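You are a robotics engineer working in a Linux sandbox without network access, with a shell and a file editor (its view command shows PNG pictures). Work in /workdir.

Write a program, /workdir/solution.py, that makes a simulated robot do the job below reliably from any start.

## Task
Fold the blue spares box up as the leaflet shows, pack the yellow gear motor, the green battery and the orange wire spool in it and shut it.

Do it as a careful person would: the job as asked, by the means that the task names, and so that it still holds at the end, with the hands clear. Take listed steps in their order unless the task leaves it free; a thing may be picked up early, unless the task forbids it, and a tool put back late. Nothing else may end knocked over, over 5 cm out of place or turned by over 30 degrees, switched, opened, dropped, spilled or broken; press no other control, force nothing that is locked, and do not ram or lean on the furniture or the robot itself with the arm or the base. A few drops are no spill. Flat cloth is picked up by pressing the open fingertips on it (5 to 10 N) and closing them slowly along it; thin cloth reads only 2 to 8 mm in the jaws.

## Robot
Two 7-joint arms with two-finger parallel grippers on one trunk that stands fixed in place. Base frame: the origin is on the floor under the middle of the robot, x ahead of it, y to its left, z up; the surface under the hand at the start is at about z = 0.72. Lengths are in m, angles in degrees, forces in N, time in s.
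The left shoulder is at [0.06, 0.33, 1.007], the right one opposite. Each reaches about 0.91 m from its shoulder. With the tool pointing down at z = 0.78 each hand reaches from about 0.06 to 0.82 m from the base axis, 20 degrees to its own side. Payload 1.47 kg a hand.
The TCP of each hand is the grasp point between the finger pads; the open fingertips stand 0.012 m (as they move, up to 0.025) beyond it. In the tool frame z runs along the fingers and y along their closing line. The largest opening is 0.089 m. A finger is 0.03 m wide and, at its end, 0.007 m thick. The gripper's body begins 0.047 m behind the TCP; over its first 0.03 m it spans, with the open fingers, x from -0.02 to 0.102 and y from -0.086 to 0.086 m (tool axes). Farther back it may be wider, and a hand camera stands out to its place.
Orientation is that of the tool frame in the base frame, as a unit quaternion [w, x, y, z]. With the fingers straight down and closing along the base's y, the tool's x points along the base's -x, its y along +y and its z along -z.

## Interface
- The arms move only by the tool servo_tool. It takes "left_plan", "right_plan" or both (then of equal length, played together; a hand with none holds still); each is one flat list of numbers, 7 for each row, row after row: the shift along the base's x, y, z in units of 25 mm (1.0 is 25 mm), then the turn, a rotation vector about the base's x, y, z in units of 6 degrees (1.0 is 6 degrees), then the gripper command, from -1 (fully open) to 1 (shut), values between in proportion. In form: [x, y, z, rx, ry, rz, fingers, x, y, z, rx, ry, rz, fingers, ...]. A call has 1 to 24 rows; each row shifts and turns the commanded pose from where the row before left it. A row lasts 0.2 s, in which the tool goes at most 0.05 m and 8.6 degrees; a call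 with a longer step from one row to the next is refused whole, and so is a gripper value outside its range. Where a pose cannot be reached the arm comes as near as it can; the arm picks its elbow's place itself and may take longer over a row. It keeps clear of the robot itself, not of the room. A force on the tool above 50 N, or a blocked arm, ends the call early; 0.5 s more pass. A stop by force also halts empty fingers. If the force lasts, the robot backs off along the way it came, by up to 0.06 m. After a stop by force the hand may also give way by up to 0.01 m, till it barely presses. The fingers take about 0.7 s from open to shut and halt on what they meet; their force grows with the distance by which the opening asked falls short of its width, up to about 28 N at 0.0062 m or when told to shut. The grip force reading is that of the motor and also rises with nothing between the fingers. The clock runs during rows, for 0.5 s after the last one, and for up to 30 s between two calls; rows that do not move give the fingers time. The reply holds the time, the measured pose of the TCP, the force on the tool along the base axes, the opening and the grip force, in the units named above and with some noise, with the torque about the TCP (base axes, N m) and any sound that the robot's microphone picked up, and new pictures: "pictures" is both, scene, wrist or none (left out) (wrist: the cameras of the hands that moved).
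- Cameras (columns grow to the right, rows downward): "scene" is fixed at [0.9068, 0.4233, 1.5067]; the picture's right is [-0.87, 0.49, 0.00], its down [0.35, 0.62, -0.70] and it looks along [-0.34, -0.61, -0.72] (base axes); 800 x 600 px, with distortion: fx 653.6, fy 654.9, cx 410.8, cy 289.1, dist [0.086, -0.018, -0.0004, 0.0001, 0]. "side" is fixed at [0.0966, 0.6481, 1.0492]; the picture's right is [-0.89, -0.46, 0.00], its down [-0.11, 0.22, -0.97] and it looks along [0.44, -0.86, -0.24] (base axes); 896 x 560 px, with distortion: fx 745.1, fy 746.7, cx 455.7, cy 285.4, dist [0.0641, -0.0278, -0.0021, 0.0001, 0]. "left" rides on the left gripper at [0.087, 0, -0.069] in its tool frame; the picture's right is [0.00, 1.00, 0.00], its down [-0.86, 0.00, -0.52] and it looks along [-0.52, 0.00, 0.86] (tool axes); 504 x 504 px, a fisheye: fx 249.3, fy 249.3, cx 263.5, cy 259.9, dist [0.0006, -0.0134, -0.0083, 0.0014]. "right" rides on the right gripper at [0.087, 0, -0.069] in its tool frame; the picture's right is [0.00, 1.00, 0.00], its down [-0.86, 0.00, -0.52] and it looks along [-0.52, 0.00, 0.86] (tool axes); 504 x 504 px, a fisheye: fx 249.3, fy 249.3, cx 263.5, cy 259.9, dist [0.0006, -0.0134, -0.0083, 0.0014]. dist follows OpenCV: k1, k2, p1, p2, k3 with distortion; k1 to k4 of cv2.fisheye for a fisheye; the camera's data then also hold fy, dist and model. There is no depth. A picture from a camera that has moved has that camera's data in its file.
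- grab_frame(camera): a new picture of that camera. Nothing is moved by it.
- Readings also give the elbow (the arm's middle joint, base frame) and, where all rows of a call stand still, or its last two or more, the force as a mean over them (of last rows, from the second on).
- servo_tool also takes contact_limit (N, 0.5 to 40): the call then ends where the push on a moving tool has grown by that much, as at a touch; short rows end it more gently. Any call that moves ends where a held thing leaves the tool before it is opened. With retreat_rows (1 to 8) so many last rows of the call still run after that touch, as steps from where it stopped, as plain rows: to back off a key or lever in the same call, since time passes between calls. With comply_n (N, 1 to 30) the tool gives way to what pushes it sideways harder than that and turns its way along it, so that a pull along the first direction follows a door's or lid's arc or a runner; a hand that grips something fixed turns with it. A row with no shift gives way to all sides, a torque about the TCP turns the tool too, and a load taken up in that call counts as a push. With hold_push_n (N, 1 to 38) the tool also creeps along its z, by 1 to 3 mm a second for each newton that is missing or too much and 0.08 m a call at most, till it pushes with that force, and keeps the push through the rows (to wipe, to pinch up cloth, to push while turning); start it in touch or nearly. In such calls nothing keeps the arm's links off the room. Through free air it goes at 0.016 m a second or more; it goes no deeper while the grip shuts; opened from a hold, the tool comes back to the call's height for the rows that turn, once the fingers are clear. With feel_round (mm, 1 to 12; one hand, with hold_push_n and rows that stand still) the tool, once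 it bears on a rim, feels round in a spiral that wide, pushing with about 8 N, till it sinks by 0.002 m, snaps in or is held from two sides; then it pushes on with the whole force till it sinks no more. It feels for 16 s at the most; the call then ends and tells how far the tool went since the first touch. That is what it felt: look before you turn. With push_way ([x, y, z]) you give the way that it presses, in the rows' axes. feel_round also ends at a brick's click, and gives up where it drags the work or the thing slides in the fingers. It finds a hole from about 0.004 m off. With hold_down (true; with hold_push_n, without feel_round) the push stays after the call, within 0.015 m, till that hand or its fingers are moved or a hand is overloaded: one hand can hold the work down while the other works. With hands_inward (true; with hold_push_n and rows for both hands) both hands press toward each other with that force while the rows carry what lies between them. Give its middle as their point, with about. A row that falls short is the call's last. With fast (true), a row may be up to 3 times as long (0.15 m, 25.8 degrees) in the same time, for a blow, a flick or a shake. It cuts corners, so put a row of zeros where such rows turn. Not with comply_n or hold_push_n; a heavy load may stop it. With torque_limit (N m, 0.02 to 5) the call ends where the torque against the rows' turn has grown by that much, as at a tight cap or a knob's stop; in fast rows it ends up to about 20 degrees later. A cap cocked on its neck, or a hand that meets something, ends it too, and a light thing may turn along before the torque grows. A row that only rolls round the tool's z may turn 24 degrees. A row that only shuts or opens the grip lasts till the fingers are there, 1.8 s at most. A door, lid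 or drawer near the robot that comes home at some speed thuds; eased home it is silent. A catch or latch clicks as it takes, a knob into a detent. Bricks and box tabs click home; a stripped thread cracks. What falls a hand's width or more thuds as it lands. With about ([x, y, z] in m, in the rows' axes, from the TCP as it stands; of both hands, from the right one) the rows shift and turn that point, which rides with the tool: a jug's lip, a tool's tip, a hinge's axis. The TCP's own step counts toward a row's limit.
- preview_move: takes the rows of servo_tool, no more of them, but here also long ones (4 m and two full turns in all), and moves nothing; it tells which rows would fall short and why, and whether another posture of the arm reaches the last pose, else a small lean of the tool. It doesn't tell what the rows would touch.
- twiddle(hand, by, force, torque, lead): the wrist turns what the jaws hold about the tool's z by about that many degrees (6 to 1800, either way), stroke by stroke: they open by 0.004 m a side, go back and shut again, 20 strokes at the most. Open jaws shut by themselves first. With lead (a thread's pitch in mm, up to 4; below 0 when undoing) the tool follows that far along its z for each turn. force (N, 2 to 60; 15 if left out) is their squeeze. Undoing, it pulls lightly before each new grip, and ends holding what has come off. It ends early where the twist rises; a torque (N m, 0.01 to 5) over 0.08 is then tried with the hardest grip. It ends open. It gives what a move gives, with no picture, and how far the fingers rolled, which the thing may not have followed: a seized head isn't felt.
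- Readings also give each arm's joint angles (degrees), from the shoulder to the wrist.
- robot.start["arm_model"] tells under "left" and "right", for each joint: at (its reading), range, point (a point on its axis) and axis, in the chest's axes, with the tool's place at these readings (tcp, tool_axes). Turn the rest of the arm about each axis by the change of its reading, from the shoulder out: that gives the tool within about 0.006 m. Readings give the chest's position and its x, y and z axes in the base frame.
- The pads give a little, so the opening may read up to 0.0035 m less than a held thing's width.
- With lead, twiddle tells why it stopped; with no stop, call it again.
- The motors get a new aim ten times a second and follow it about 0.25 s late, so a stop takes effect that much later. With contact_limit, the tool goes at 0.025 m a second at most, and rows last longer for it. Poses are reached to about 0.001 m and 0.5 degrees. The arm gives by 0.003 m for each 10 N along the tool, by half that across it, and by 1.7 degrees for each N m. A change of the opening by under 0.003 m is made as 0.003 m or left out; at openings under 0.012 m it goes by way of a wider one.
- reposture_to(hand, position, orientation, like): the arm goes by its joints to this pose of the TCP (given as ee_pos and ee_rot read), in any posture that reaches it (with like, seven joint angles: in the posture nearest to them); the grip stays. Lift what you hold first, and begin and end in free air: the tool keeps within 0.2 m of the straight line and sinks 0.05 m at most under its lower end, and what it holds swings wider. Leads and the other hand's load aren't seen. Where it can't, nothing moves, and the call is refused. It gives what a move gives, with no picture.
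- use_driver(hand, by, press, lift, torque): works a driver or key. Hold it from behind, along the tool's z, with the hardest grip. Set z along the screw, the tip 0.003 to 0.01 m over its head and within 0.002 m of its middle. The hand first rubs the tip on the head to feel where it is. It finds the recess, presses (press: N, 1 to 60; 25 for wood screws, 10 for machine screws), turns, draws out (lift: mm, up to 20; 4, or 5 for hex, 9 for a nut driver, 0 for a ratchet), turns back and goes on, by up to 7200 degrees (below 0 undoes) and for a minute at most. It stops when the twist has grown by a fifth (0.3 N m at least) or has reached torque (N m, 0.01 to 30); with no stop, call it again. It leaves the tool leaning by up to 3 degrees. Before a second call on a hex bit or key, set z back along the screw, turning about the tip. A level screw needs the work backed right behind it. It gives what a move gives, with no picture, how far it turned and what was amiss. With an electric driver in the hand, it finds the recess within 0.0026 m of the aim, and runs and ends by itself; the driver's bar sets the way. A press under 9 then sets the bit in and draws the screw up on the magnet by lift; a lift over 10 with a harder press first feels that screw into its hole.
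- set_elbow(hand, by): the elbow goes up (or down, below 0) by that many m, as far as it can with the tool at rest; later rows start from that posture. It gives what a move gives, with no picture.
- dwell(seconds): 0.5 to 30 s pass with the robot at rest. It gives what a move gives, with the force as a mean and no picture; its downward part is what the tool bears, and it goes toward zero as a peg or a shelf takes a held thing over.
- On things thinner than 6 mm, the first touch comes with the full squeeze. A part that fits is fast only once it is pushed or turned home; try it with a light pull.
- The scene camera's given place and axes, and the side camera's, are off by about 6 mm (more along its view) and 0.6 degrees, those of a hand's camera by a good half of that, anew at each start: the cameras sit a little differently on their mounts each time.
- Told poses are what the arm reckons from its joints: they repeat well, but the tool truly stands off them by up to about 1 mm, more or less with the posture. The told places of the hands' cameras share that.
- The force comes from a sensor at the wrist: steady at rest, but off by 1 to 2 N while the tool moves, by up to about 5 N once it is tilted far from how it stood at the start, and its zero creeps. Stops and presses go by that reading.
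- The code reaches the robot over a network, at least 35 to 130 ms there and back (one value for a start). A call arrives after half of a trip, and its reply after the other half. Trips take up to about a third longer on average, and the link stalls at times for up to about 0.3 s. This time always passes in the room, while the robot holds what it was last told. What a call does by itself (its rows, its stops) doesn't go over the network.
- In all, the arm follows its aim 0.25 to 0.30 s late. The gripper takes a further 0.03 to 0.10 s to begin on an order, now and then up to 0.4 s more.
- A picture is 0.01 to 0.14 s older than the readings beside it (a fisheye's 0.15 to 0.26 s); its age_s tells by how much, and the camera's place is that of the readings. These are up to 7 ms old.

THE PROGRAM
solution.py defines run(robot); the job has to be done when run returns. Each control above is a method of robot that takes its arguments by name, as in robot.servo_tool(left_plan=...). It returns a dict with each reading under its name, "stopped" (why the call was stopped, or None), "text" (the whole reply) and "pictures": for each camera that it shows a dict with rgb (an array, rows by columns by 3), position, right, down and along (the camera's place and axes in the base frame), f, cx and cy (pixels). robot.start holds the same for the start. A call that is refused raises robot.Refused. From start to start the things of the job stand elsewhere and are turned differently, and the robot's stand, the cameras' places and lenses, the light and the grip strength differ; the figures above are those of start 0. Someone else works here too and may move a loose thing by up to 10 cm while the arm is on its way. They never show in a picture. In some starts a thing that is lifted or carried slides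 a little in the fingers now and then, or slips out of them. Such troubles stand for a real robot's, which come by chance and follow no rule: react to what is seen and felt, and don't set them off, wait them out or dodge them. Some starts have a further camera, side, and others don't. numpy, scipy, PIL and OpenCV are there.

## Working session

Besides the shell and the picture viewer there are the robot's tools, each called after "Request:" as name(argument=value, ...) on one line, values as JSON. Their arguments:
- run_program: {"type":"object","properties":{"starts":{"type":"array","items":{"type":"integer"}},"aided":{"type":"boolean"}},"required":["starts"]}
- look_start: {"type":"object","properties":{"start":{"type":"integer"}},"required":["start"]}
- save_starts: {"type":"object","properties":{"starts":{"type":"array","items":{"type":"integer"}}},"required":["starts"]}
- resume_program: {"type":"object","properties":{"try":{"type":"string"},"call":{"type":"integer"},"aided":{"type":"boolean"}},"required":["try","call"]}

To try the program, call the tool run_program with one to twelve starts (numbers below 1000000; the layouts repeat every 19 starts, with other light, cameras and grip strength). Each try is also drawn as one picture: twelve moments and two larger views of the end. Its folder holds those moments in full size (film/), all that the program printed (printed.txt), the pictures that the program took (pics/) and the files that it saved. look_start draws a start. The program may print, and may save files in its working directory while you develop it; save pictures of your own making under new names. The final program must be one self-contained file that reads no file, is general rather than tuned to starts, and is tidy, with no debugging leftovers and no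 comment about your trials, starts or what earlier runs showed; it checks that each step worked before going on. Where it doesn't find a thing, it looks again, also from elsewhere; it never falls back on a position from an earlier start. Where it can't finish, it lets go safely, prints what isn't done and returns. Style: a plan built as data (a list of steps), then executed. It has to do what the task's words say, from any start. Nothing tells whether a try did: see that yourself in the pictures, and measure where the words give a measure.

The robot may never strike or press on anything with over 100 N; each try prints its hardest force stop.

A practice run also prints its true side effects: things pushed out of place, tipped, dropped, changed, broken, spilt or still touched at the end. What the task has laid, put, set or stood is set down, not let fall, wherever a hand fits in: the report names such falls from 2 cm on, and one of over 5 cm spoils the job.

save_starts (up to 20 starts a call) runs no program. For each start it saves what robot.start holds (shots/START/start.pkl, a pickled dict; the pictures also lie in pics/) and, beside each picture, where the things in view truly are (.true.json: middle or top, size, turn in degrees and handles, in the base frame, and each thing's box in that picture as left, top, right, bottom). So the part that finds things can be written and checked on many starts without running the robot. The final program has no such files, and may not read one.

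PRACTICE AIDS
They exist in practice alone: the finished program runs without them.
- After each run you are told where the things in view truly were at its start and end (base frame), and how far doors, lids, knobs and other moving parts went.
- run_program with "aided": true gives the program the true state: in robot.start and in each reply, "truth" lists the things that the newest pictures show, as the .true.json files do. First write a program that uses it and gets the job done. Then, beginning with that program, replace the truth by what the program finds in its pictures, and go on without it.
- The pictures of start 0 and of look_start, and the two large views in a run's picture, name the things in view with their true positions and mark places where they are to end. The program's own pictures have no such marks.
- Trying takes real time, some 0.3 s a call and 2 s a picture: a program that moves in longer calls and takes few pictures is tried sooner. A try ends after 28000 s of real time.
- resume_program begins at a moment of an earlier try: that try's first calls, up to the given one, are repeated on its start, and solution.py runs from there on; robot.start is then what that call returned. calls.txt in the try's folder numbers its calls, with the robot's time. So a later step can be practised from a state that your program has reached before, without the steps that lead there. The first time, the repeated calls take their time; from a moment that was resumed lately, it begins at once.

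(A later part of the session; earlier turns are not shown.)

View /workdir/pics/all_side.png

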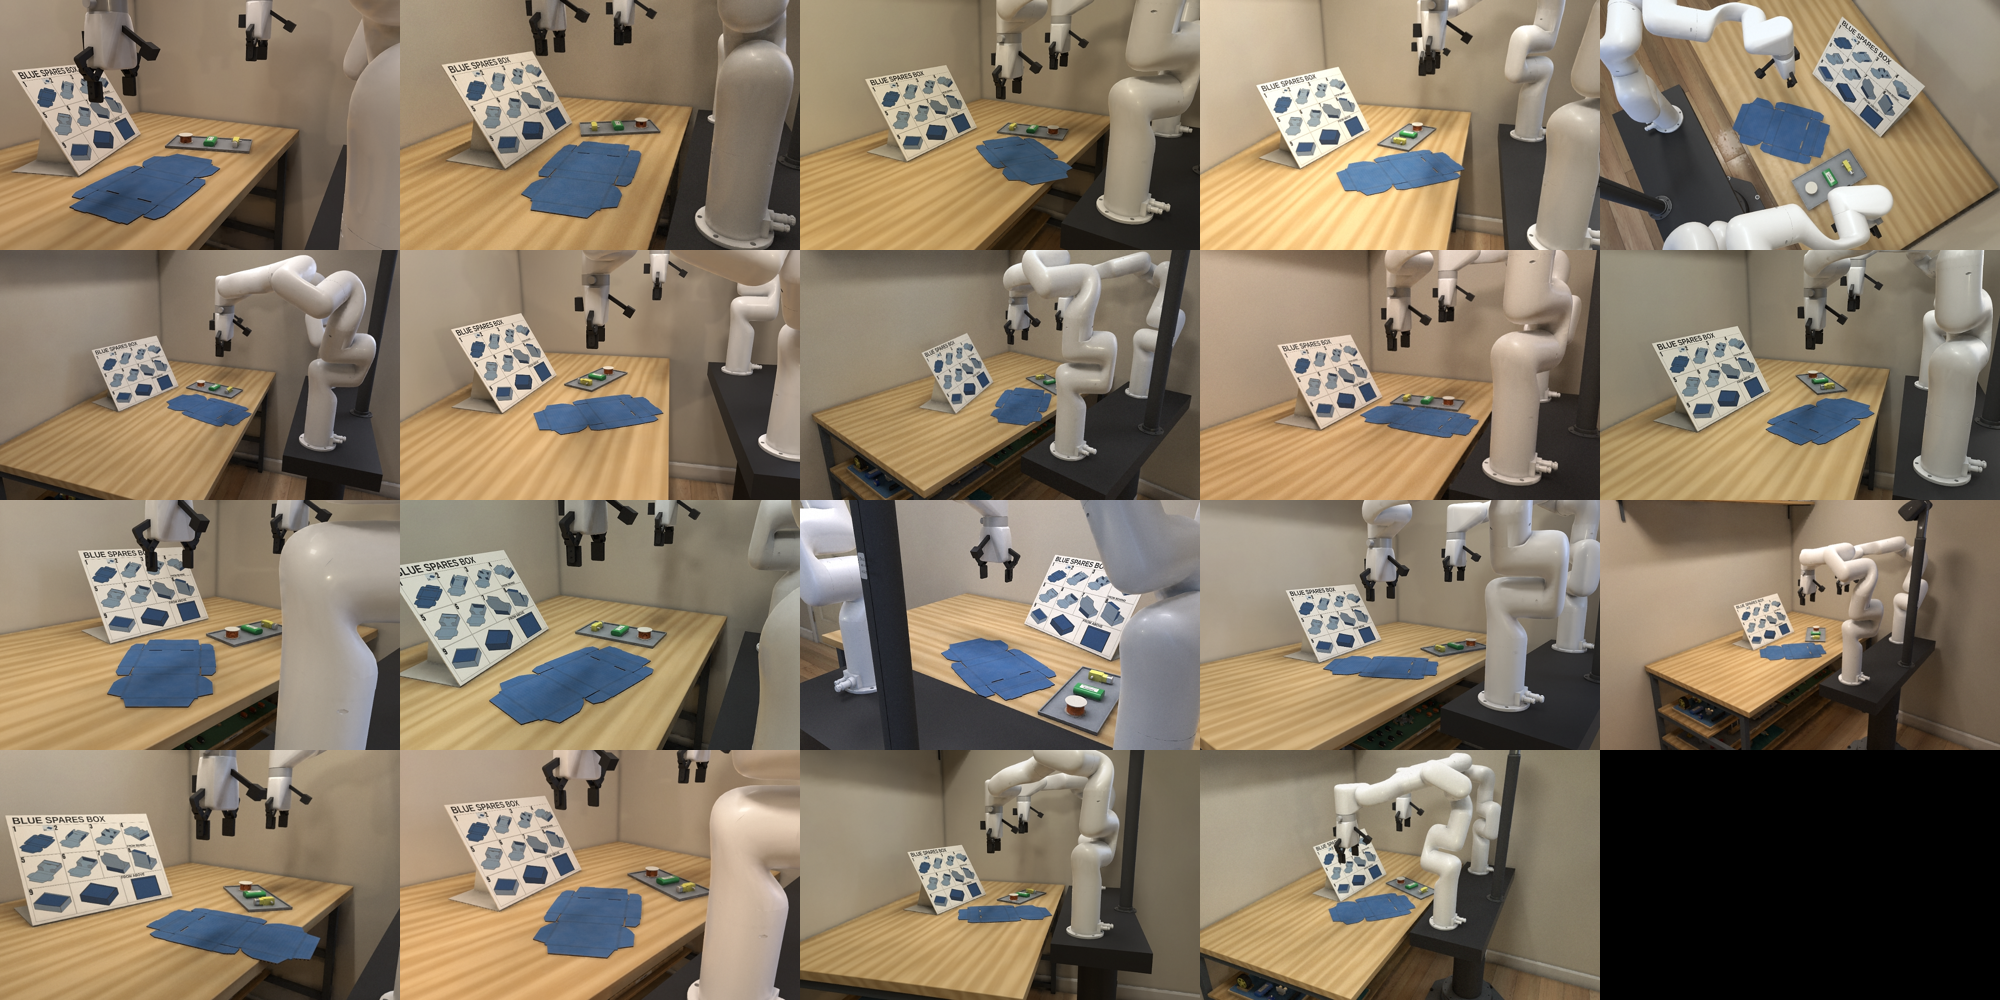

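View /workdir/pics/leaf9.png

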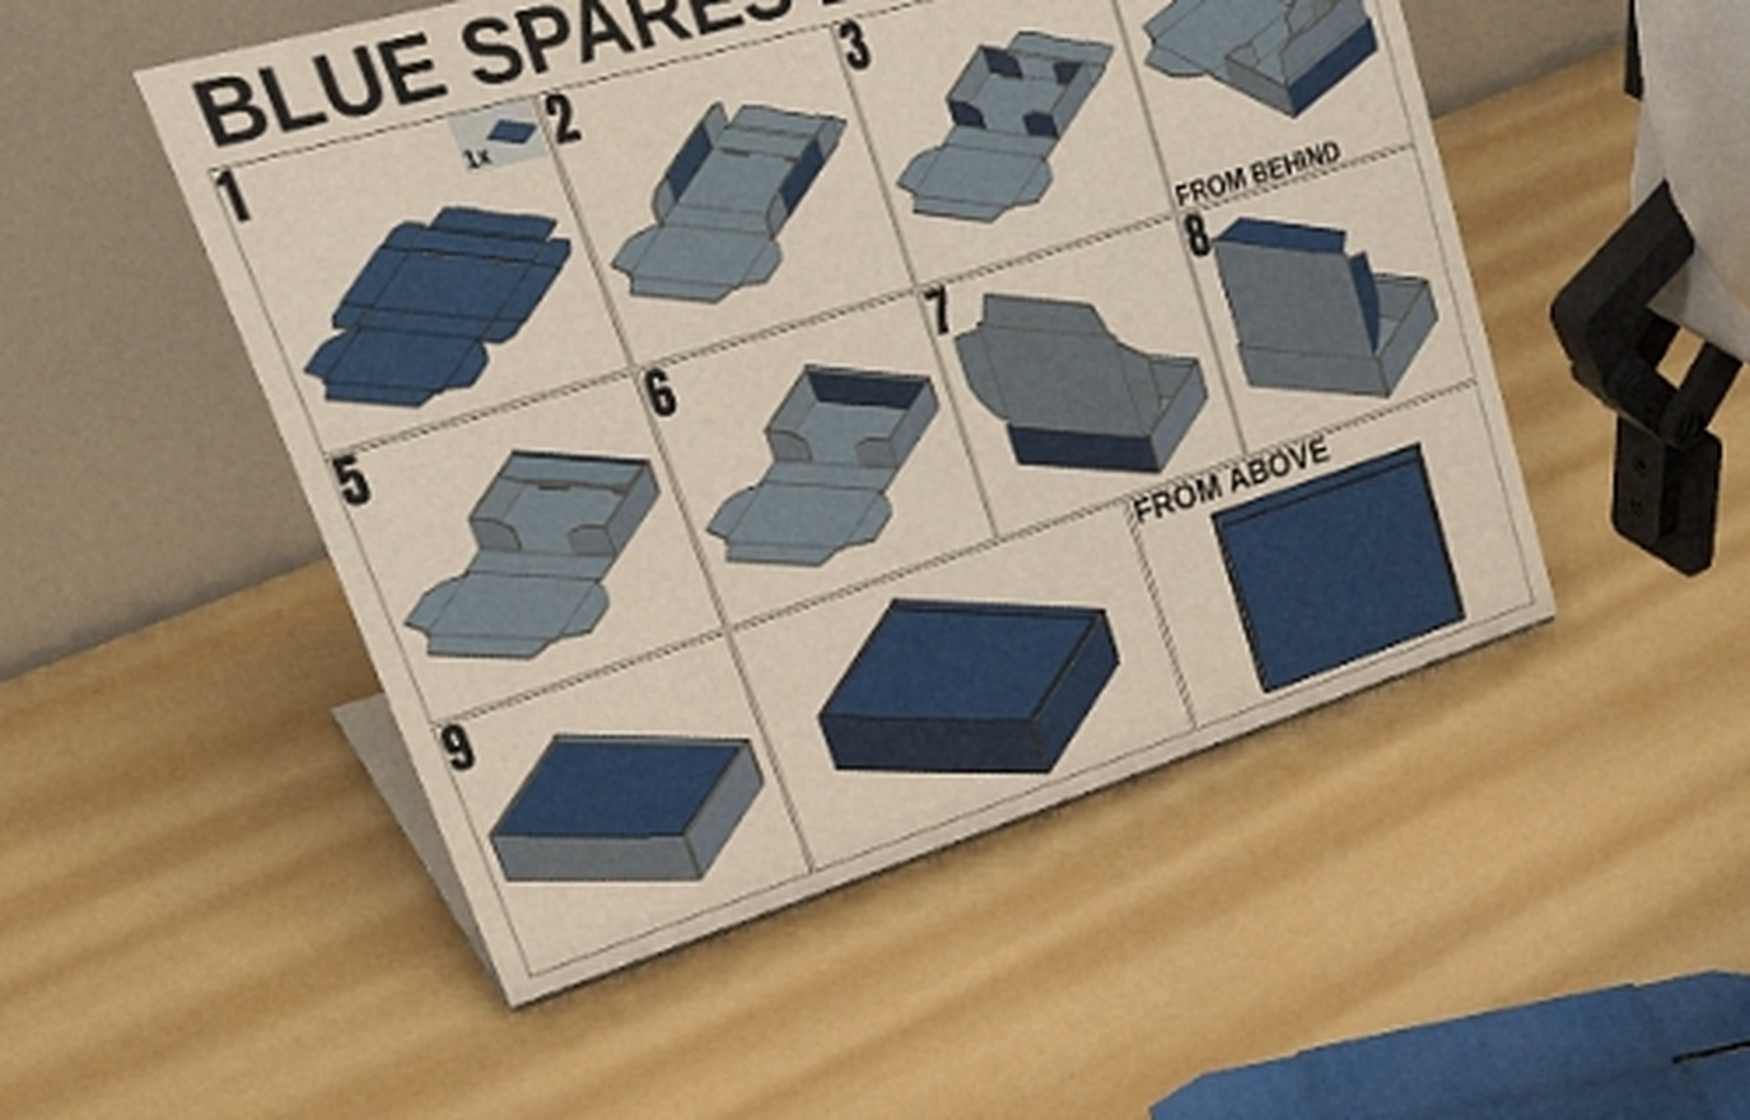

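```bash
cd /workdir; mkdir -p dev; cat > dev/cam.py <<'E'
import numpy as np, cv2, pickle, json, glob
def project(p, P):
    P=np.asarray(P,float); d=P-np.asarray(p['position'])
    x=d@np.asarray(p['right']); y=d@np.asarray(p['down']); z=d@np.asarray(p['along'])
    k=p['dist']
    if p['model']=='fisheye':
        r=np.hypot(x,y)+1e-12; t=np.arctan2(r,z); t2=t*t
        s=t*(1+t2*(k[0]+t2*(k[1]+t2*(k[2]+t2*k[3]))))/r
        u,v=x*s,y*s
    else:
        x=x/z;y=y/z;r2=x*x+y*y; s=1+r2*(k[0]+r2*(k[1]+r2*k[4]))
        u=x*s+2*k[2]*x*y+k[3]*(r2+2*x*x); v=y*s+k[2]*(r2+2*y*y)+2*k[3]*x*y
    return np.stack([p['f']*u+p['cx'],p['fy']*v+p['cy']],-1)
def ortho(p,c,yaw,xr,yr,res,z):
    xs=np.arange(xr[0],xr[1],res); ys=np.arange(yr[1],yr[0],-res)
    X,Y=np.meshgrid(xs,ys); a=np.radians(yaw)
    P=np.stack([c[0]+X*np.cos(a)-Y*np.sin(a),c[1]+X*np.sin(a)+Y*np.cos(a),np.full_like(X,z)],-1)
    uv=project(p,P).astype(np.float32)
    return cv2.remap(p['rgb'],uv[...,0],uv[...,1],cv2.INTER_CUBIC)
def load(s):
    d=pickle.load(open(f'/workdir/shots/{s}/start.pkl','rb')); T={}
    for f in glob.glob(f'/workdir/shots/{s}/pics/*.true.json'):
        for t in json.load(open(f))['things']: T[t['name']]=t
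    return d,T
def loadpic(path):
    from PIL import Image
    p=json.load(open(path.replace('.png','.json'))); p['rgb']=np.array(Image.open(path).convert('RGB')); return p
E
cd dev; python3 - <<'E'
from cam import *
from PIL import Image
acc=[];ref=None
for s in [1,2,7,8,9,13,16,3,6,10,11,15,18,14]:
    d,T=load(s); b=T['blue spares box']
    o=ortho(d['pictures']['scene'],b['centre'],b['yaw'],(-.16,.16),(-.19,.30),.0005,.723)
    f=o.astype(np.float32); g=cv2.GaussianBlur((f[...,2]-f[...,0])/(f.sum(-1)+30),(0,0),1.5)
    g=np.clip((g-np.percentile(g,25))/(np.percentile(g,80)-np.percentile(g,25)),0,1).astype(np.float32)
    if ref is None: ref=g
    W=np.eye(3,dtype=np.float32)
    _,W=cv2.findTransformECC(cv2.GaussianBlur(ref,(0,0),8),cv2.GaussianBlur(g,(0,0),8),W,cv2.MOTION_HOMOGRAPHY)
    cc,W=cv2.findTransformECC(ref,g,W,cv2.MOTION_HOMOGRAPHY)
    w=cv2.warpPerspective(f,W,ref.shape[::-1],flags=cv2.INTER_CUBIC|cv2.WARP_INVERSE_MAP)
    print(s,cc); acc.append(w/np.median(w[500:700,250:400],axis=(0,1))*[50,85,135])
m=np.median(acc,0); Image.fromarray(np.clip(m*1.4,0,255).astype(np.uint8)).resize((1280,1960),Image.LANCZOS).save('../pics/blank.png')
# layouts
W=Image.new('RGB',(2000,1600))
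from PIL import ImageDraw
for s in range(19):
    d,T=load(s)
    o=ortho(d['pictures']['scene'],(0,0),-90,(-.65,.55),(-.05,1.15),.003,.72)
    im=Image.fromarray(o); D=ImageDraw.Draw(im)
    for x in np.arange(0,1.1,.2): D.line([(0,(1.15-x)/.003),(400,(1.15-x)/.003)],fill=(255,0,0) if x==0 else (255,255,255))
    for y in np.arange(-.4,.7,.2): D.line([((.65-y)/.003,0),((.65-y)/.003,400)],fill=(255,0,0) if abs(y)<.01 else (255,255,255))
    D.text((5,5),str(s),fill=(255,255,0))
    W.paste(im,((s%5)*400,(s//5)*400))
W.save('../pics/layouts.png')
E
```

```text
1 1.0000002811249709
2 0.9850475446702636
7 0.9892623428758949
8 0.9403507236418195
9 0.9733246117587168
13 0.9885791460040518
16 0.999023971400334
3 0.9949808456630214
6 0.9933481420213199
10 0.9760388787167625
11 0.9941516601817783
15 0.9926796562760515
18 0.98995675136222
14 0.9898534333509804
```

View /workdir/pics/blank.png

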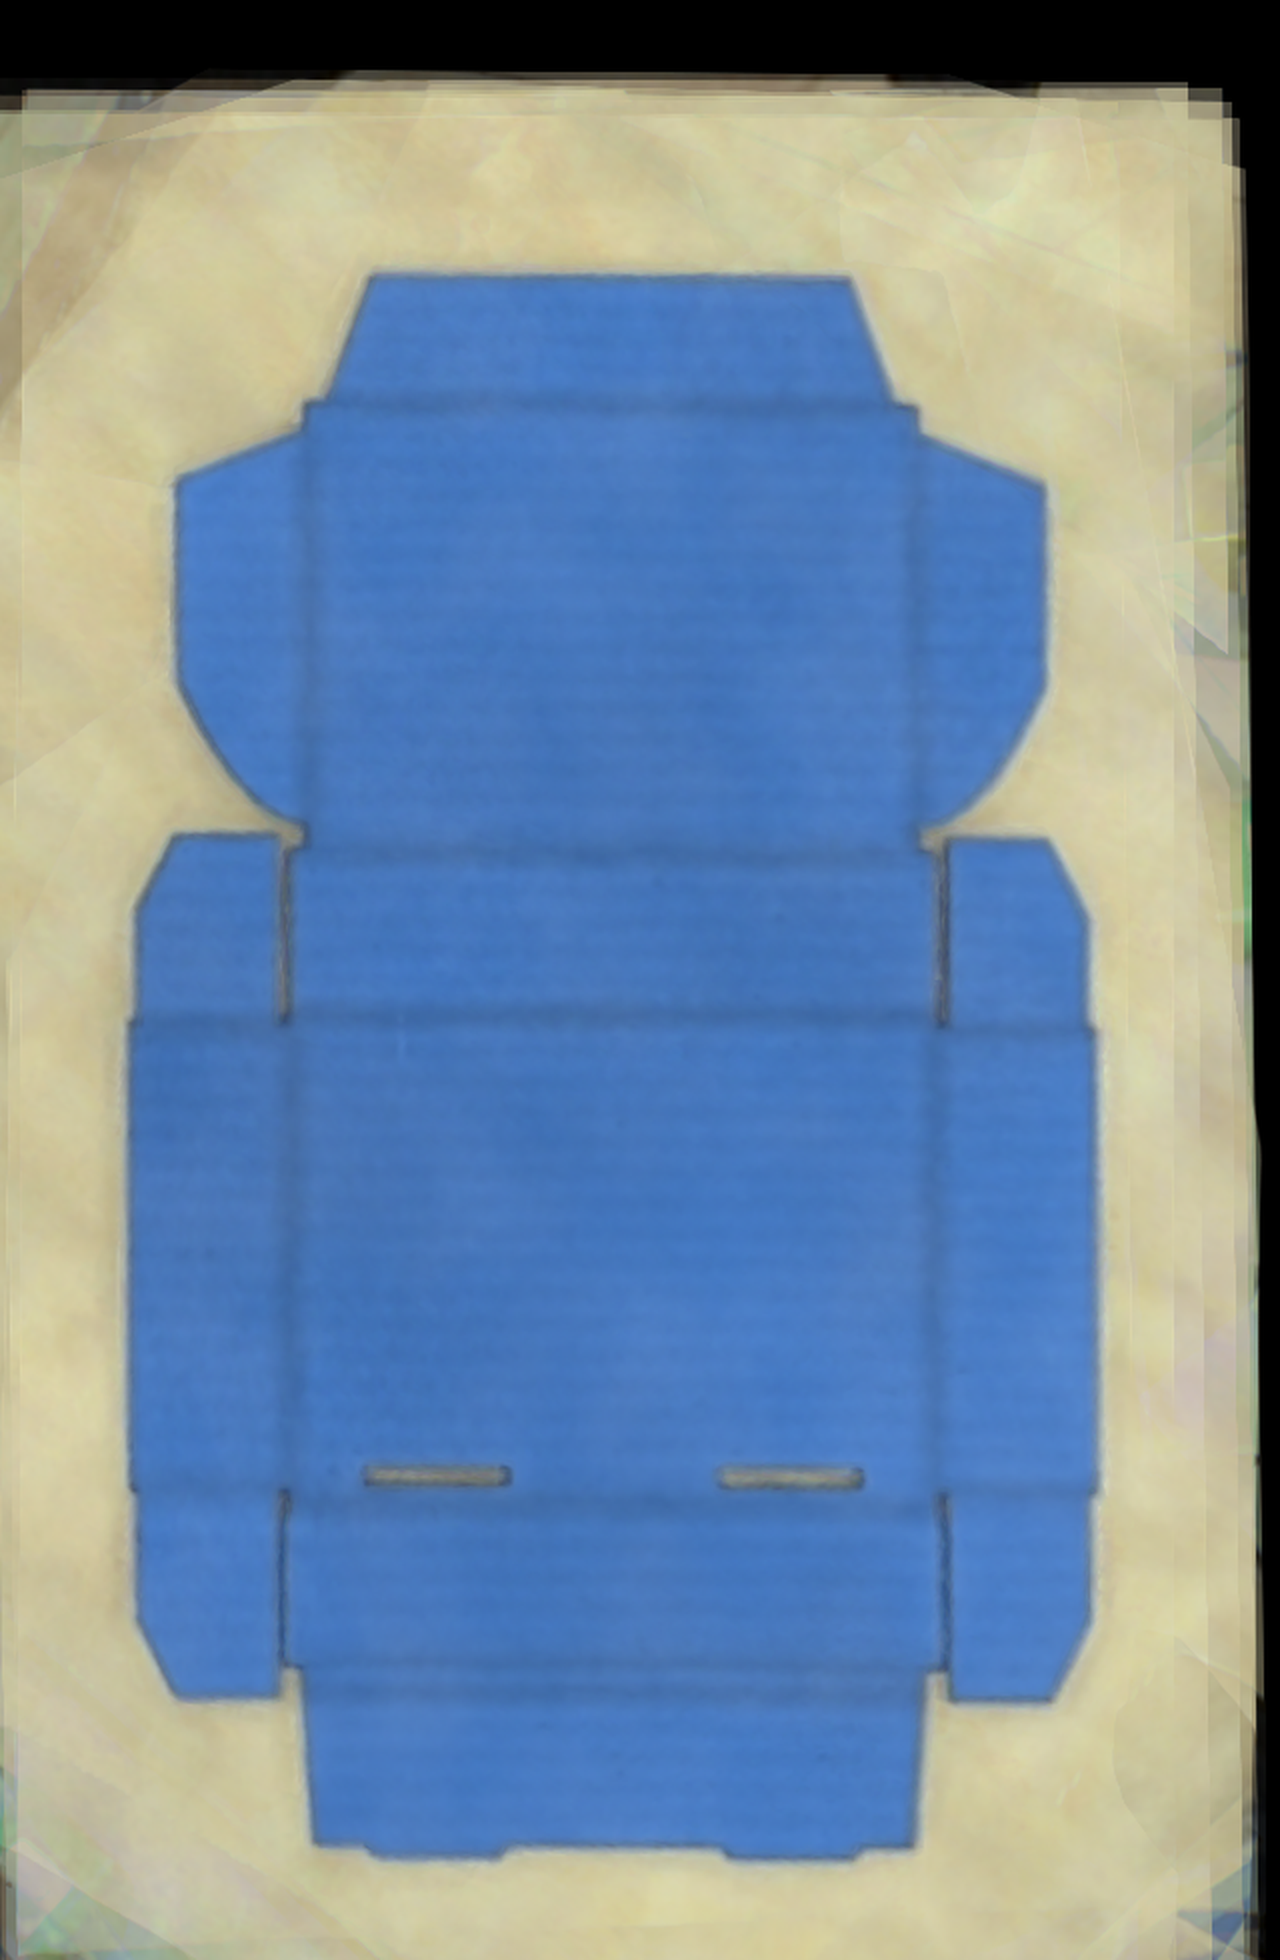

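View /workdir/pics/layouts.png

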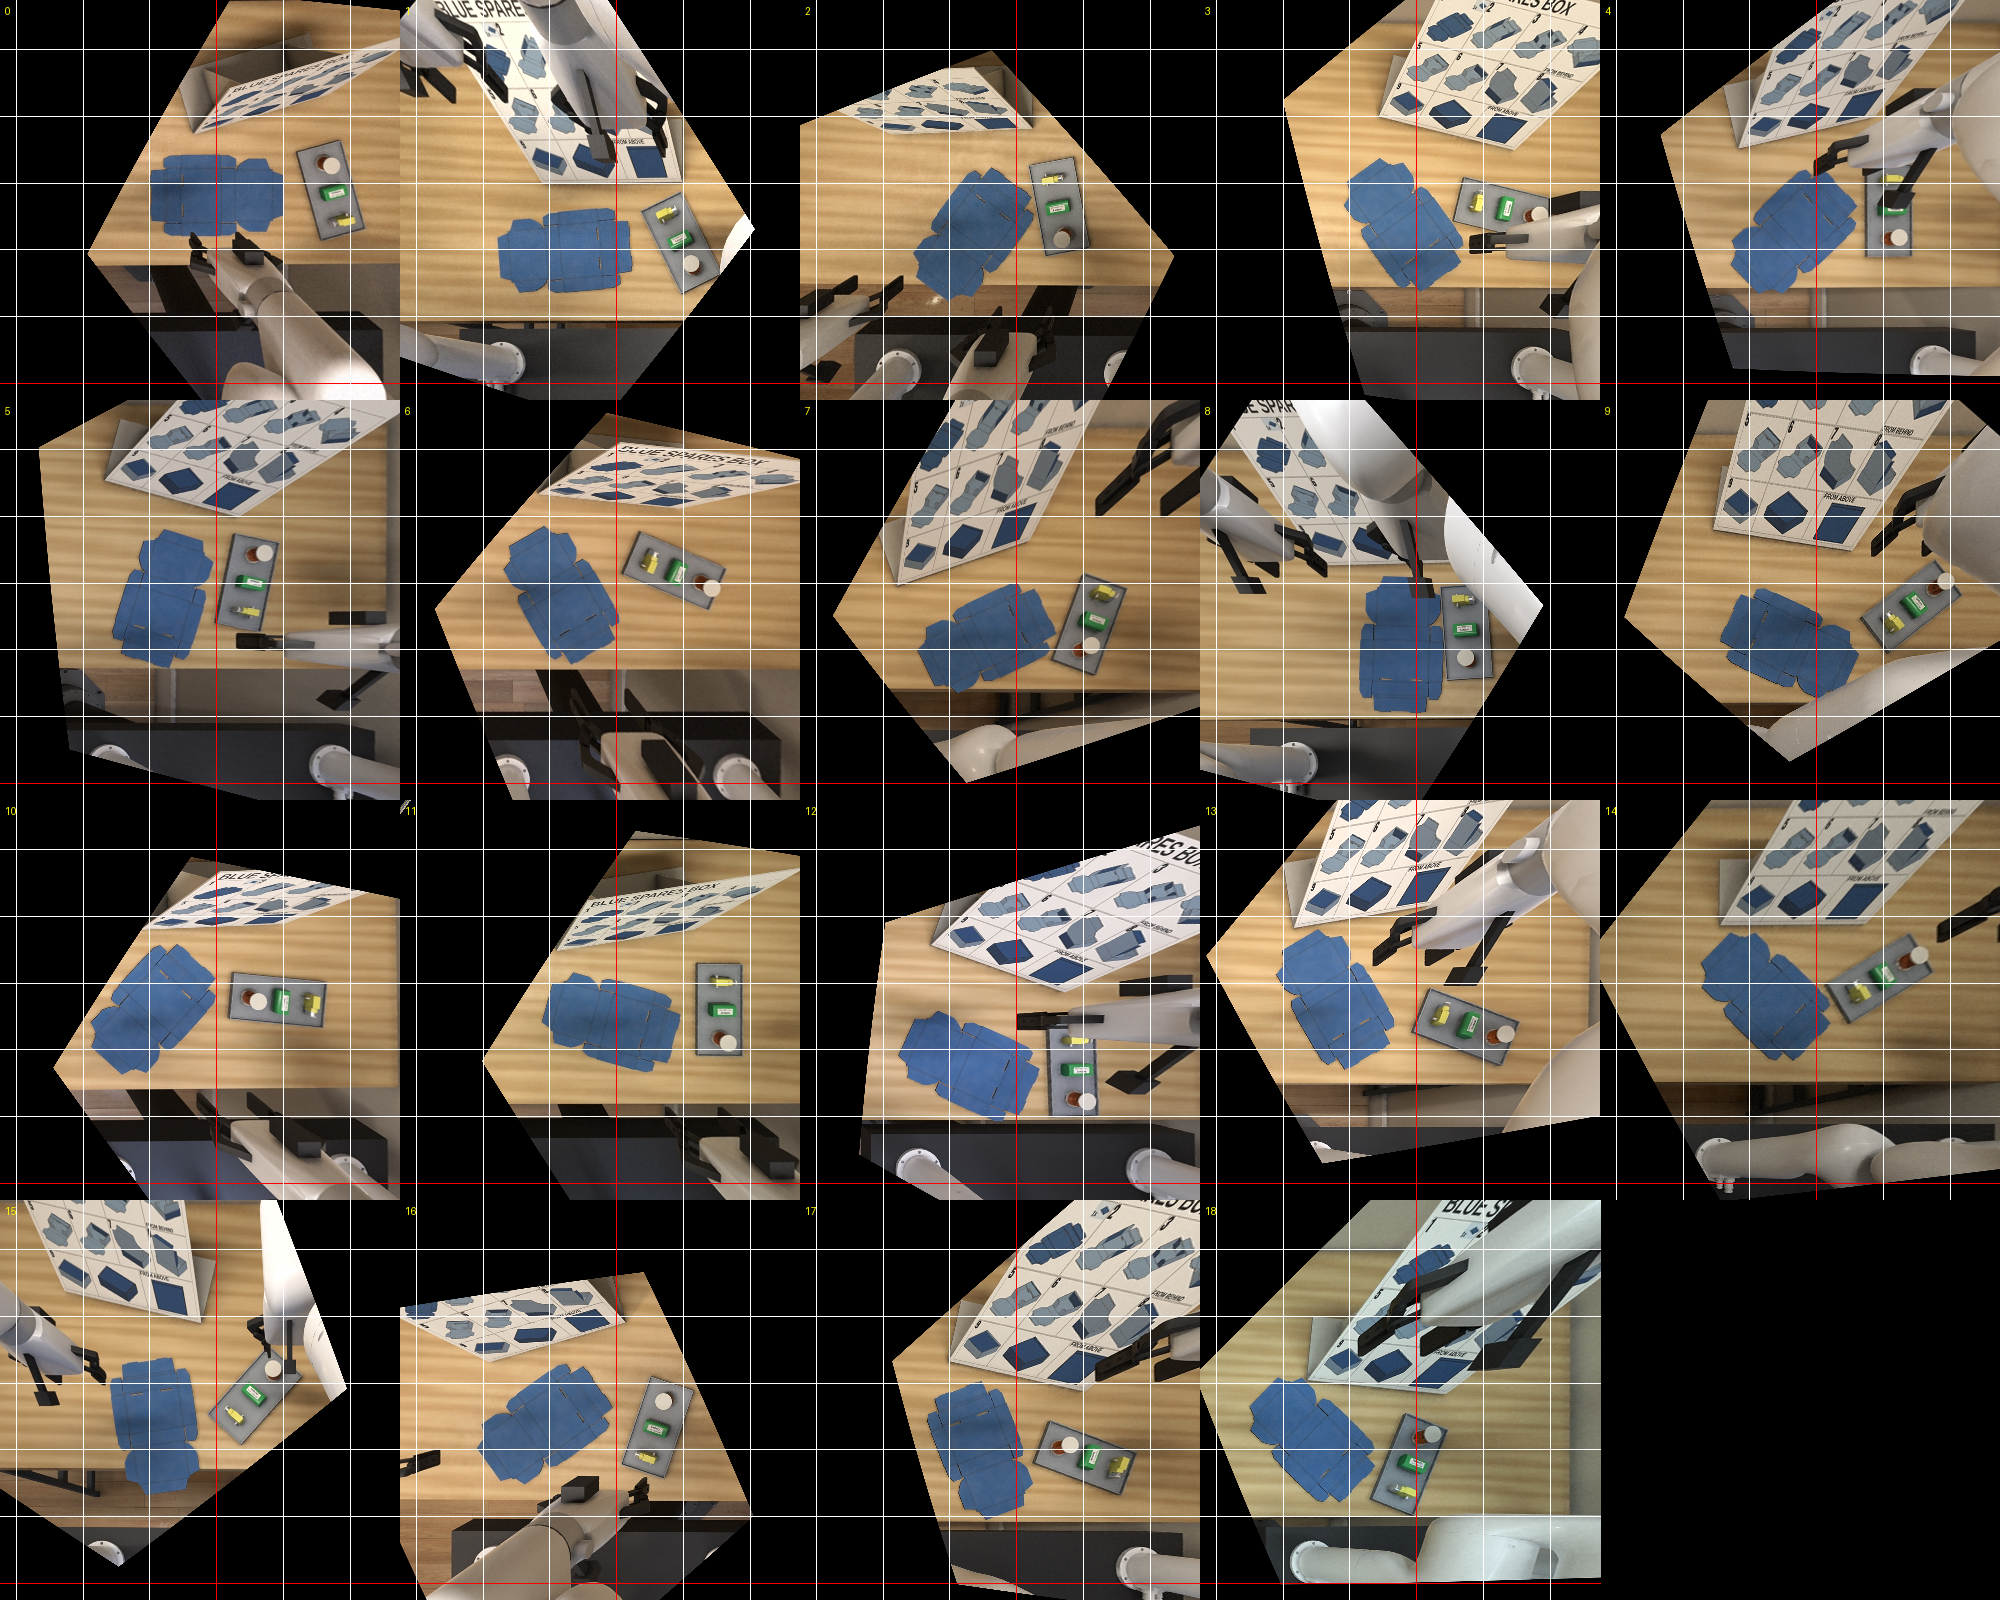

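```bash
cd /workdir
cat > dev/lib0.py <<'E'
import numpy as np, cv2, math
from scipy.spatial.transform import Rotation as Rot
H=('left','right')
def quat2R(q): return Rot.from_quat([q[1],q[2],q[3],q[0]]).as_matrix()
def R2quat(R):
    q=Rot.from_matrix(R).as_quat(); return [float(q[3]),float(q[0]),float(q[1]),float(q[2])]
def rot(axis,deg):
    a=np.asarray(axis,float); return Rot.from_rotvec(a/np.linalg.norm(a)*np.radians(deg)).as_matrix()
def frame(z,x):
    z=np.asarray(z,float); z=z/np.linalg.norm(z); x=np.asarray(x,float); x=x-z*(x@z); x/=np.linalg.norm(x)
    return np.stack([x,np.cross(z,x),z],1)
def tipz(gap):
    s=np.clip((gap/2+0.026-0.035)/0.055,-1,1); return 0.055*math.sqrt(1-s*s)-0.030
def gcmd(gap): return float(np.clip(1-2*gap/0.0888,-1,1))
class Bot:
    def __init__(s,robot):
        s.r=robot; s.truth={}; s.take(robot.start); s.cmd={h:s.pose(h) for h in H}; s.g={h:(1.0 if s.last[h+'_finger_gap']<0.004 else gcmd(s.last[h+'_finger_gap'])) for h in H}
    def take(s,o):
        s.last=o
        t=o.get('truth')
        if t:
            for x in (t['things'] if isinstance(t,dict) else t): s.truth[x['name'].replace('blue spares box ','')]=x
        return o
    def pose(s,h): return np.array(s.last[h+'_ee_pos']),quat2R(s.last[h+'_ee_rot'])
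    def tip(s,h):
        p,R=s.pose(h); return p+R[:,2]*tipz(s.last[h+'_finger_gap'])
    def F(s,h): return np.array(s.last[h+'_ft_force'])
    def path(s,step=0.03,turn=7.0,wait=0,**kw):
        """kw: left=[(p,R,g)...], right=[...] waypoints of the TCP; other keywords go to servo_tool"""
        W={h:kw.pop(h) for h in H if h in kw}; n=max(len(w) for w in W.values())
        rows={h:[] for h in W}; poses={h:[] for h in W}; cur={h:s.cmd[h] for h in W}; g=dict(s.g)
        for i in range(n):
            seg={}; m=1
            for h,w in W.items():
                p,R,gg=w[min(i,len(w)-1)]; p=cur[h][0] if p is None else np.asarray(p,float); R=cur[h][1] if R is None else R
                if gg is not None: g[h]=gg
                d=p-cur[h][0]; rv=Rot.from_matrix(R@cur[h][1].T).as_rotvec(); seg[h]=(d,rv,p,R)
                m=max(m,math.ceil(np.linalg.norm(d)/step-1e-6),math.ceil(np.degrees(np.linalg.norm(rv))/turn-1e-6))
            for h,(d,rv,p,R) in seg.items():
                for k in range(m):
                    rows[h].append([*(d/m/0.025),*(np.degrees(rv)/m/6),g[h]])
                    poses[h].append((cur[h][0]+d*(k+1)/m,Rot.from_rotvec(rv*(k+1)/m).as_matrix()@cur[h][1]))
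                cur[h]=(p,R)
        for h in W:
            rows[h]+=[[0]*6+[g[h]]]*wait; poses[h]+=[cur[h]]*wait
        N=len(next(iter(rows.values())))
        for a in range(0,N,24):
            k=dict(kw)
            if a+24<N: k.pop('pictures',None)
            o=s.take(s.r.servo_tool(**{h+'_plan':[float(v) for r in rows[h][a:a+24] for v in r] for h in W},**k))
            for h in W:
                j=min(a+24,N)-1; s.g[h]=rows[h][j][6]
                s.cmd[h]=s.pose(h) if (o['stopped'] or 'hold_push_n' in kw or 'comply_n' in kw) else poses[h][j]
            if o['stopped']: break
        return o
    def say(s,tag=''):
        o=s.last
        print(tag,'t=%.1f'%o['time_s'],*['%s tip%s F%s gap%.1f'%(h[0].upper(),np.round(s.tip(h)*1000,1),o[h+'_ft_force'],o[h+'_finger_gap']*1000) for h in H],'STOP:'+str(o['stopped']) if o['stopped'] else '')
    def snap(s,cam='scene'):
        return s.take({**s.last,**s.r.grab_frame(camera=cam)})
    def ang(s): return {k:v['now'] for k,v in s.truth.items() if 'now' in v and abs(v['now'])>0.5}
np.set_printoptions(suppress=True,linewidth=200)
E
cat > dev/e1.py <<'E'
def run(robot):
    b=Bot(robot); print(type(robot.start['truth']), list(b.truth))
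    D=frame([0,0,-1],[-1,0,0])
    b.path(left=[([0.45,0.30,0.80],D,1.0)],right=[([0.45,-0.2,0.95],D,None)]); b.say('above')
    b.path(left=[([0.45,0.30,0.755],D,1.0)]); b.say()
    o=b.path(left=[([0.45,0.30,0.735],D,1.0)],step=0.002,contact_limit=3); b.say('touch'); print(o['text'])
    p=b.pose('left')[0]
    for i in range(2):
        b.path(left=[(None,None,None)],wait=2); b.say('zero')
    for i in range(3):
        b.path(left=[(b.cmd['left'][0]-[0,0,0.001],None,None)],wait=2); b.say('deeper')
    for i in range(3):
        b.path(left=[(None,None,None)],wait=2); b.say('zero')
    b.path(left=[(b.cmd['left'][0]+[0,0,0.02],None,None)],wait=2); b.say('up'); print(b.cmd['left'][0],b.pose('left')[0])
    for gap in (0.03,0.06,0.0888):
        b.path(left=[([0.45,0.30,0.755],D,gcmd(gap))],wait=4); b.say()
        o=b.path(left=[([0.45,0.30,0.72],D,None)],step=0.002,contact_limit=3); b.say('touch'); print(b.pose('left')[0])
    b.path(left=[([0.45,0.30,0.76],D,1.0)],wait=4)
    b.path(left=[([0.554,0.058,0.76],D,1.0)])
    o=b.path(left=[([0.554,0.058,0.735],D,1.0)],step=0.002,contact_limit=3); b.say('touch card')
    o=b.path(left=[(None,None,None)],wait=5,hold_push_n=15,hold_down=True); b.say('hold'); print(o['text'])
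    b.path(left=[([0.5,0.05,0.90],D,-1.0)]); b.say('up')
    # look at the left gripper with the right camera
    Rr=rot([1,0,0],60)@frame([0,0,-1],[0,-1,0])
    b.path(right=[([0.5,-0.12,0.88],frame([0,0,-1],[0,-1,0]),-1.0)]); b.say()
    b.path(right=[([0.5,-0.10,0.88],Rr,-1.0)],wait=2); b.say(); print(b.last['text'])
    o=b.snap('right'); print(list(o))
    b.path(left=[(None,frame([0,0,-1],[0,1,0]),-1.0)],wait=2); b.snap('right'); b.snap('side')
    b.path(left=[(None,None,1.0)],wait=5); b.snap('right')
    b.path(left=[(None,D,1.0)],wait=2); b.snap('right'); b.snap('side')
E
cat dev/lib0.py dev/e1.py > solution.py
```

```text
(no output)
```

Request:
run_program(starts=[0], aided=true)

```text
start 0: the program ran to its end; ended at 55 s after 34 calls; force stops 0; side effects: none; picture: runs/002_start0/film.png
truly, at the start (base frame, m): blue spares box middle [0.554, 0.058, 0.721], turned 180.0 degrees; yellow gear motor middle [0.482, -0.351, 0.735], turned 15.0 degrees; blue spares box inside top [0.554, 0.056, 0.723], turned 180.0 degrees; green battery middle [0.566, -0.33, 0.733], turned -75.0 degrees; orange wire spool middle [0.65, -0.308, 0.738], turned -75.0 degrees; blue spares box front wall middle [0.554, 0.14, 0.721], turned to -0.0 degrees (shut 90.0, open 0.0); blue spares box wall top middle [0.555, 0.164, 0.721], turned to -0.0 degrees (shut 90.0, open 0.0); blue spares box inner wall middle [0.555, 0.188, 0.721], turned to 0.0 degrees (shut 90.0, open 0.0); blue spares box left front ear middle [0.656, 0.141, 0.721], turned to -0.0 degrees (shut 90.0, open 0.0); blue spares box right front ear middle [0.452, 0.142, 0.721], turned to -0.0 degrees (shut 90.0, open 0.0); blue spares box left side middle [0.656, 0.058, 0.721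], turned to 0.0 degrees (shut 90.0, open 0.0); blue spares box right side middle [0.452, 0.058, 0.721], turned to 0.0 degrees (shut 90.0, open 0.0); blue spares box back wall middle [0.554, -0.024, 0.721], turned to -0.0 degrees (shut 90.0, open 0.0); blue spares box left back ear middle [0.656, -0.024, 0.721], turned to 0.0 degrees (shut 90.0, open 0.0); blue spares box right back ear middle [0.452, -0.023, 0.721], turned to 0.0 degrees (shut 90.0, open 0.0); picking tray middle [0.568, -0.33, 0.724], turned -75.0 degrees
truly, at the end (base frame, m): blue spares box middle [0.555, 0.057, 0.721], turned 180.0 degrees; yellow gear motor middle [0.482, -0.351, 0.735], turned 15.0 degrees; blue spares box inside top [0.555, 0.056, 0.723], turned 180.0 degrees; green battery middle [0.566, -0.33, 0.733], turned -75.0 degrees; orange wire spool middle [0.65, -0.308, 0.738], turned -75.0 degrees; blue spares box right lid wing middle [0.462, -0.104, 0.722], turned to -0.0 degrees (shut 90.0, open 0.0); blue spares box lid middle [0.554, -0.102, 0.722], turned to -0.0 degrees (shut 90.0, open 0.0); blue spares box right side middle [0.453, 0.058, 0.722], turned to 0.0 degrees (shut 90.0, open 0.0); blue spares box right back ear middle [0.453, -0.024, 0.722], turned to 0.0 degrees (shut 90.0, open 0.0); blue spares box lid flap middle [0.554, -0.174, 0.722], turned to -0.0 degrees (shut 90.0, open 0.0); blue spares box back wall middle [0.555, -0.025, 0.722], turned to 0.0 degrees (shut 90.0, open 0.0); blue spares box right front ear middle [0.454, 0.142, 0.722], turned to -0.0 degrees (shut 90.0, open 0.0); blue spares box front wall middle [0.555, 0.14, 0.722], turned to 0.0 degrees (shut 90.0, open 0.0); blue spares box wall top middle [0.556, 0.164, 0.722], turned to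 -0.0 degrees (shut 90.0, open 0.0); blue spares box left lid wing middle [0.646, -0.105, 0.722], turned to -0.0 degrees (shut 90.0, open 0.0); blue spares box inner wall middle [0.556, 0.187, 0.722], turned to -0.0 degrees (shut 90.0, open 0.0)
truly, parts that move: blue spares box front wall turns from 90 (shut) to 0 (open) degrees: -0 at the start, -0 to -0 on the way, 0 at the end; blue spares box wall top turns from 90 (shut) to 0 (open) degrees: -0 at the start, -0 to -0 on the way, -0 at the end; blue spares box inner wall turns from 90 (shut) to 0 (open) degrees: 0 at the start, 0 to 0 on the way, -0 at the end; blue spares box left front ear turns from 90 (shut) to 0 (open) degrees: -0 at the start, -0 to -0 on the way, -0 at the end; blue spares box right front ear turns from 90 (shut) to 0 (open) degrees: -0 at the start, -0 to -0 on the way, -0 at the end; blue spares box left side turns from 90 (shut) to 0 (open) degrees: 0 at the start, 0 to 0 on the way, 0 at the end; blue spares box right side turns from 90 (shut) to 0 (open) degrees: 0 at the start, 0 to 0 on the way, 0 at the end; blue spares box back wall turns from 90 (shut) to 0 (open) degrees: -0 at the start, -0 to -0 on the way, 0 at the end
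553, 0.0577, 0.7472]
left_ee_rot: [0.003, 0.003, 1.0, -0.002]
left_ft_force: [-4.9, 2.8, 15.3]
left_mean force: [-4.41, 2.51, 13.37]
left_still pressing with: 15
left_moment: [0.09, 0.17, -0.01]
left_finger_gap: 0.0
left_grasp_force: 22.2
left_joint angles: [17.2, 36.8, 12.5, 105.4, -11.8, 38.8, -143.8]
left_elbow: [0.263, 0.255, 1.2109]
right_ee_pos: [0.4491, -0.2002, 0.9501]
right_ee_rot: [0.0, 0.0, 1.0, 0.0]
right_ft_force: [0.1, -0.4, -0.1]
right_mean force: [0.14, -0.36, -0.01]
right_moment: [0.05, 0.01, -0.01]
right_finger_gap: 0.0888
right_grasp_force: 0.1
right_joint angles: [-64.0, -39.6, 70.1, 128.2, 39.0, 72.2, 166.9]
right_elbow: [0.029, -0.1531, 1.2439]
left joints allow a turn about the tool's z of: [60.0, -360.0]
chest position: [-0.0004, 0.0, 1.0071]
chest axes: [[1.0, 0.0, 0.0004], [0.0, 1.0, 0.0], [-0.0004, 0.0, 1.0]]
up t=39.6 L tip[498.5  51.  878.2] F[0.0, 0.1, 0.0] gap88.8 R tip[ 449.4 -200.2  937.8] F[0.1, -0.4, -0.2] gap88.8 
 t=42.8 L tip[498.7  50.5 878.6] F[0.0, -0.2, 0.2] gap88.8 R tip[ 499.  -119.9  868.2] F[0.0, -0.6, 0.1] gap88.8 
 t=45.6 L tip[498.9  50.5 878.6] F[0.0, -0.1, -0.1] gap88.8 R tip[499.1 -89.5 874.1] F[0.5, -0.1, -0.5] gap88.8 
time_s: 45.6
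left_ee_pos: [0.4989, 0.0505, 0.8907]
left_ee_rot: [-0.002, 0.001, 1.0, 0.0]
left_ft_force: [0.0, -0.1, -0.1]
left_mean force: [-0.11, -0.07, 0.02]
left_moment: [0.01, 0.0, 0.0]
left_finger_gap: 0.0888
left_grasp_force: 0.1
left_joint angles: [15.3, 15.0, 18.5, 112.0, -5.7, 54.1, -143.6]
left_elbow: [0.175, 0.2809, 1.277]
right_ee_pos: [0.4991, -0.1, 0.8802]
right_ee_rot: [-0.354, 0.614, -0.611, -0.352]
right_ft_force: [0.5, -0.1, -0.5]
right_mean force: [0.48, 0.01, -0.32]
right_moment: [0.03, 0.02, 0.07]
right_finger_gap: 0.0888
right_grasp_force: 0.0
right_joint angles: [-124.9, -22.1, 127.3, 128.3, 85.1, 77.6, 40.0]
right_elbow: [0.1739, -0.2392, 1.267]
right joints allow a turn about the tool's z of: [130.0, -210.0]
chest position: [-0.0001, 0.0, 1.0071]
chest axes: [[1.0, 0.0, 0.0], [0.0, 1.0, 0.0], [0.0, 0.0, 1.0]]
['stopped', 'text', 'time_s', 'left_ee_pos', 'left_ee_rot', 'left_ft_force', 'left_mean force', 'left_moment', 'left_finger_gap', 'left_grasp_force', 'left_joint angles', 'left_elbow', 'right_ee_pos', 'right_ee_rot', 'right_ft_force', 'right_mean force', 'right_moment', 'right_finger_gap', 'right_grasp_force', 'right_joint angles', 'right_elbow', "right joints allow a turn about the tool's z of", 'chest position', 'chest axes', 'truth', 'pictures', 'taken']
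```

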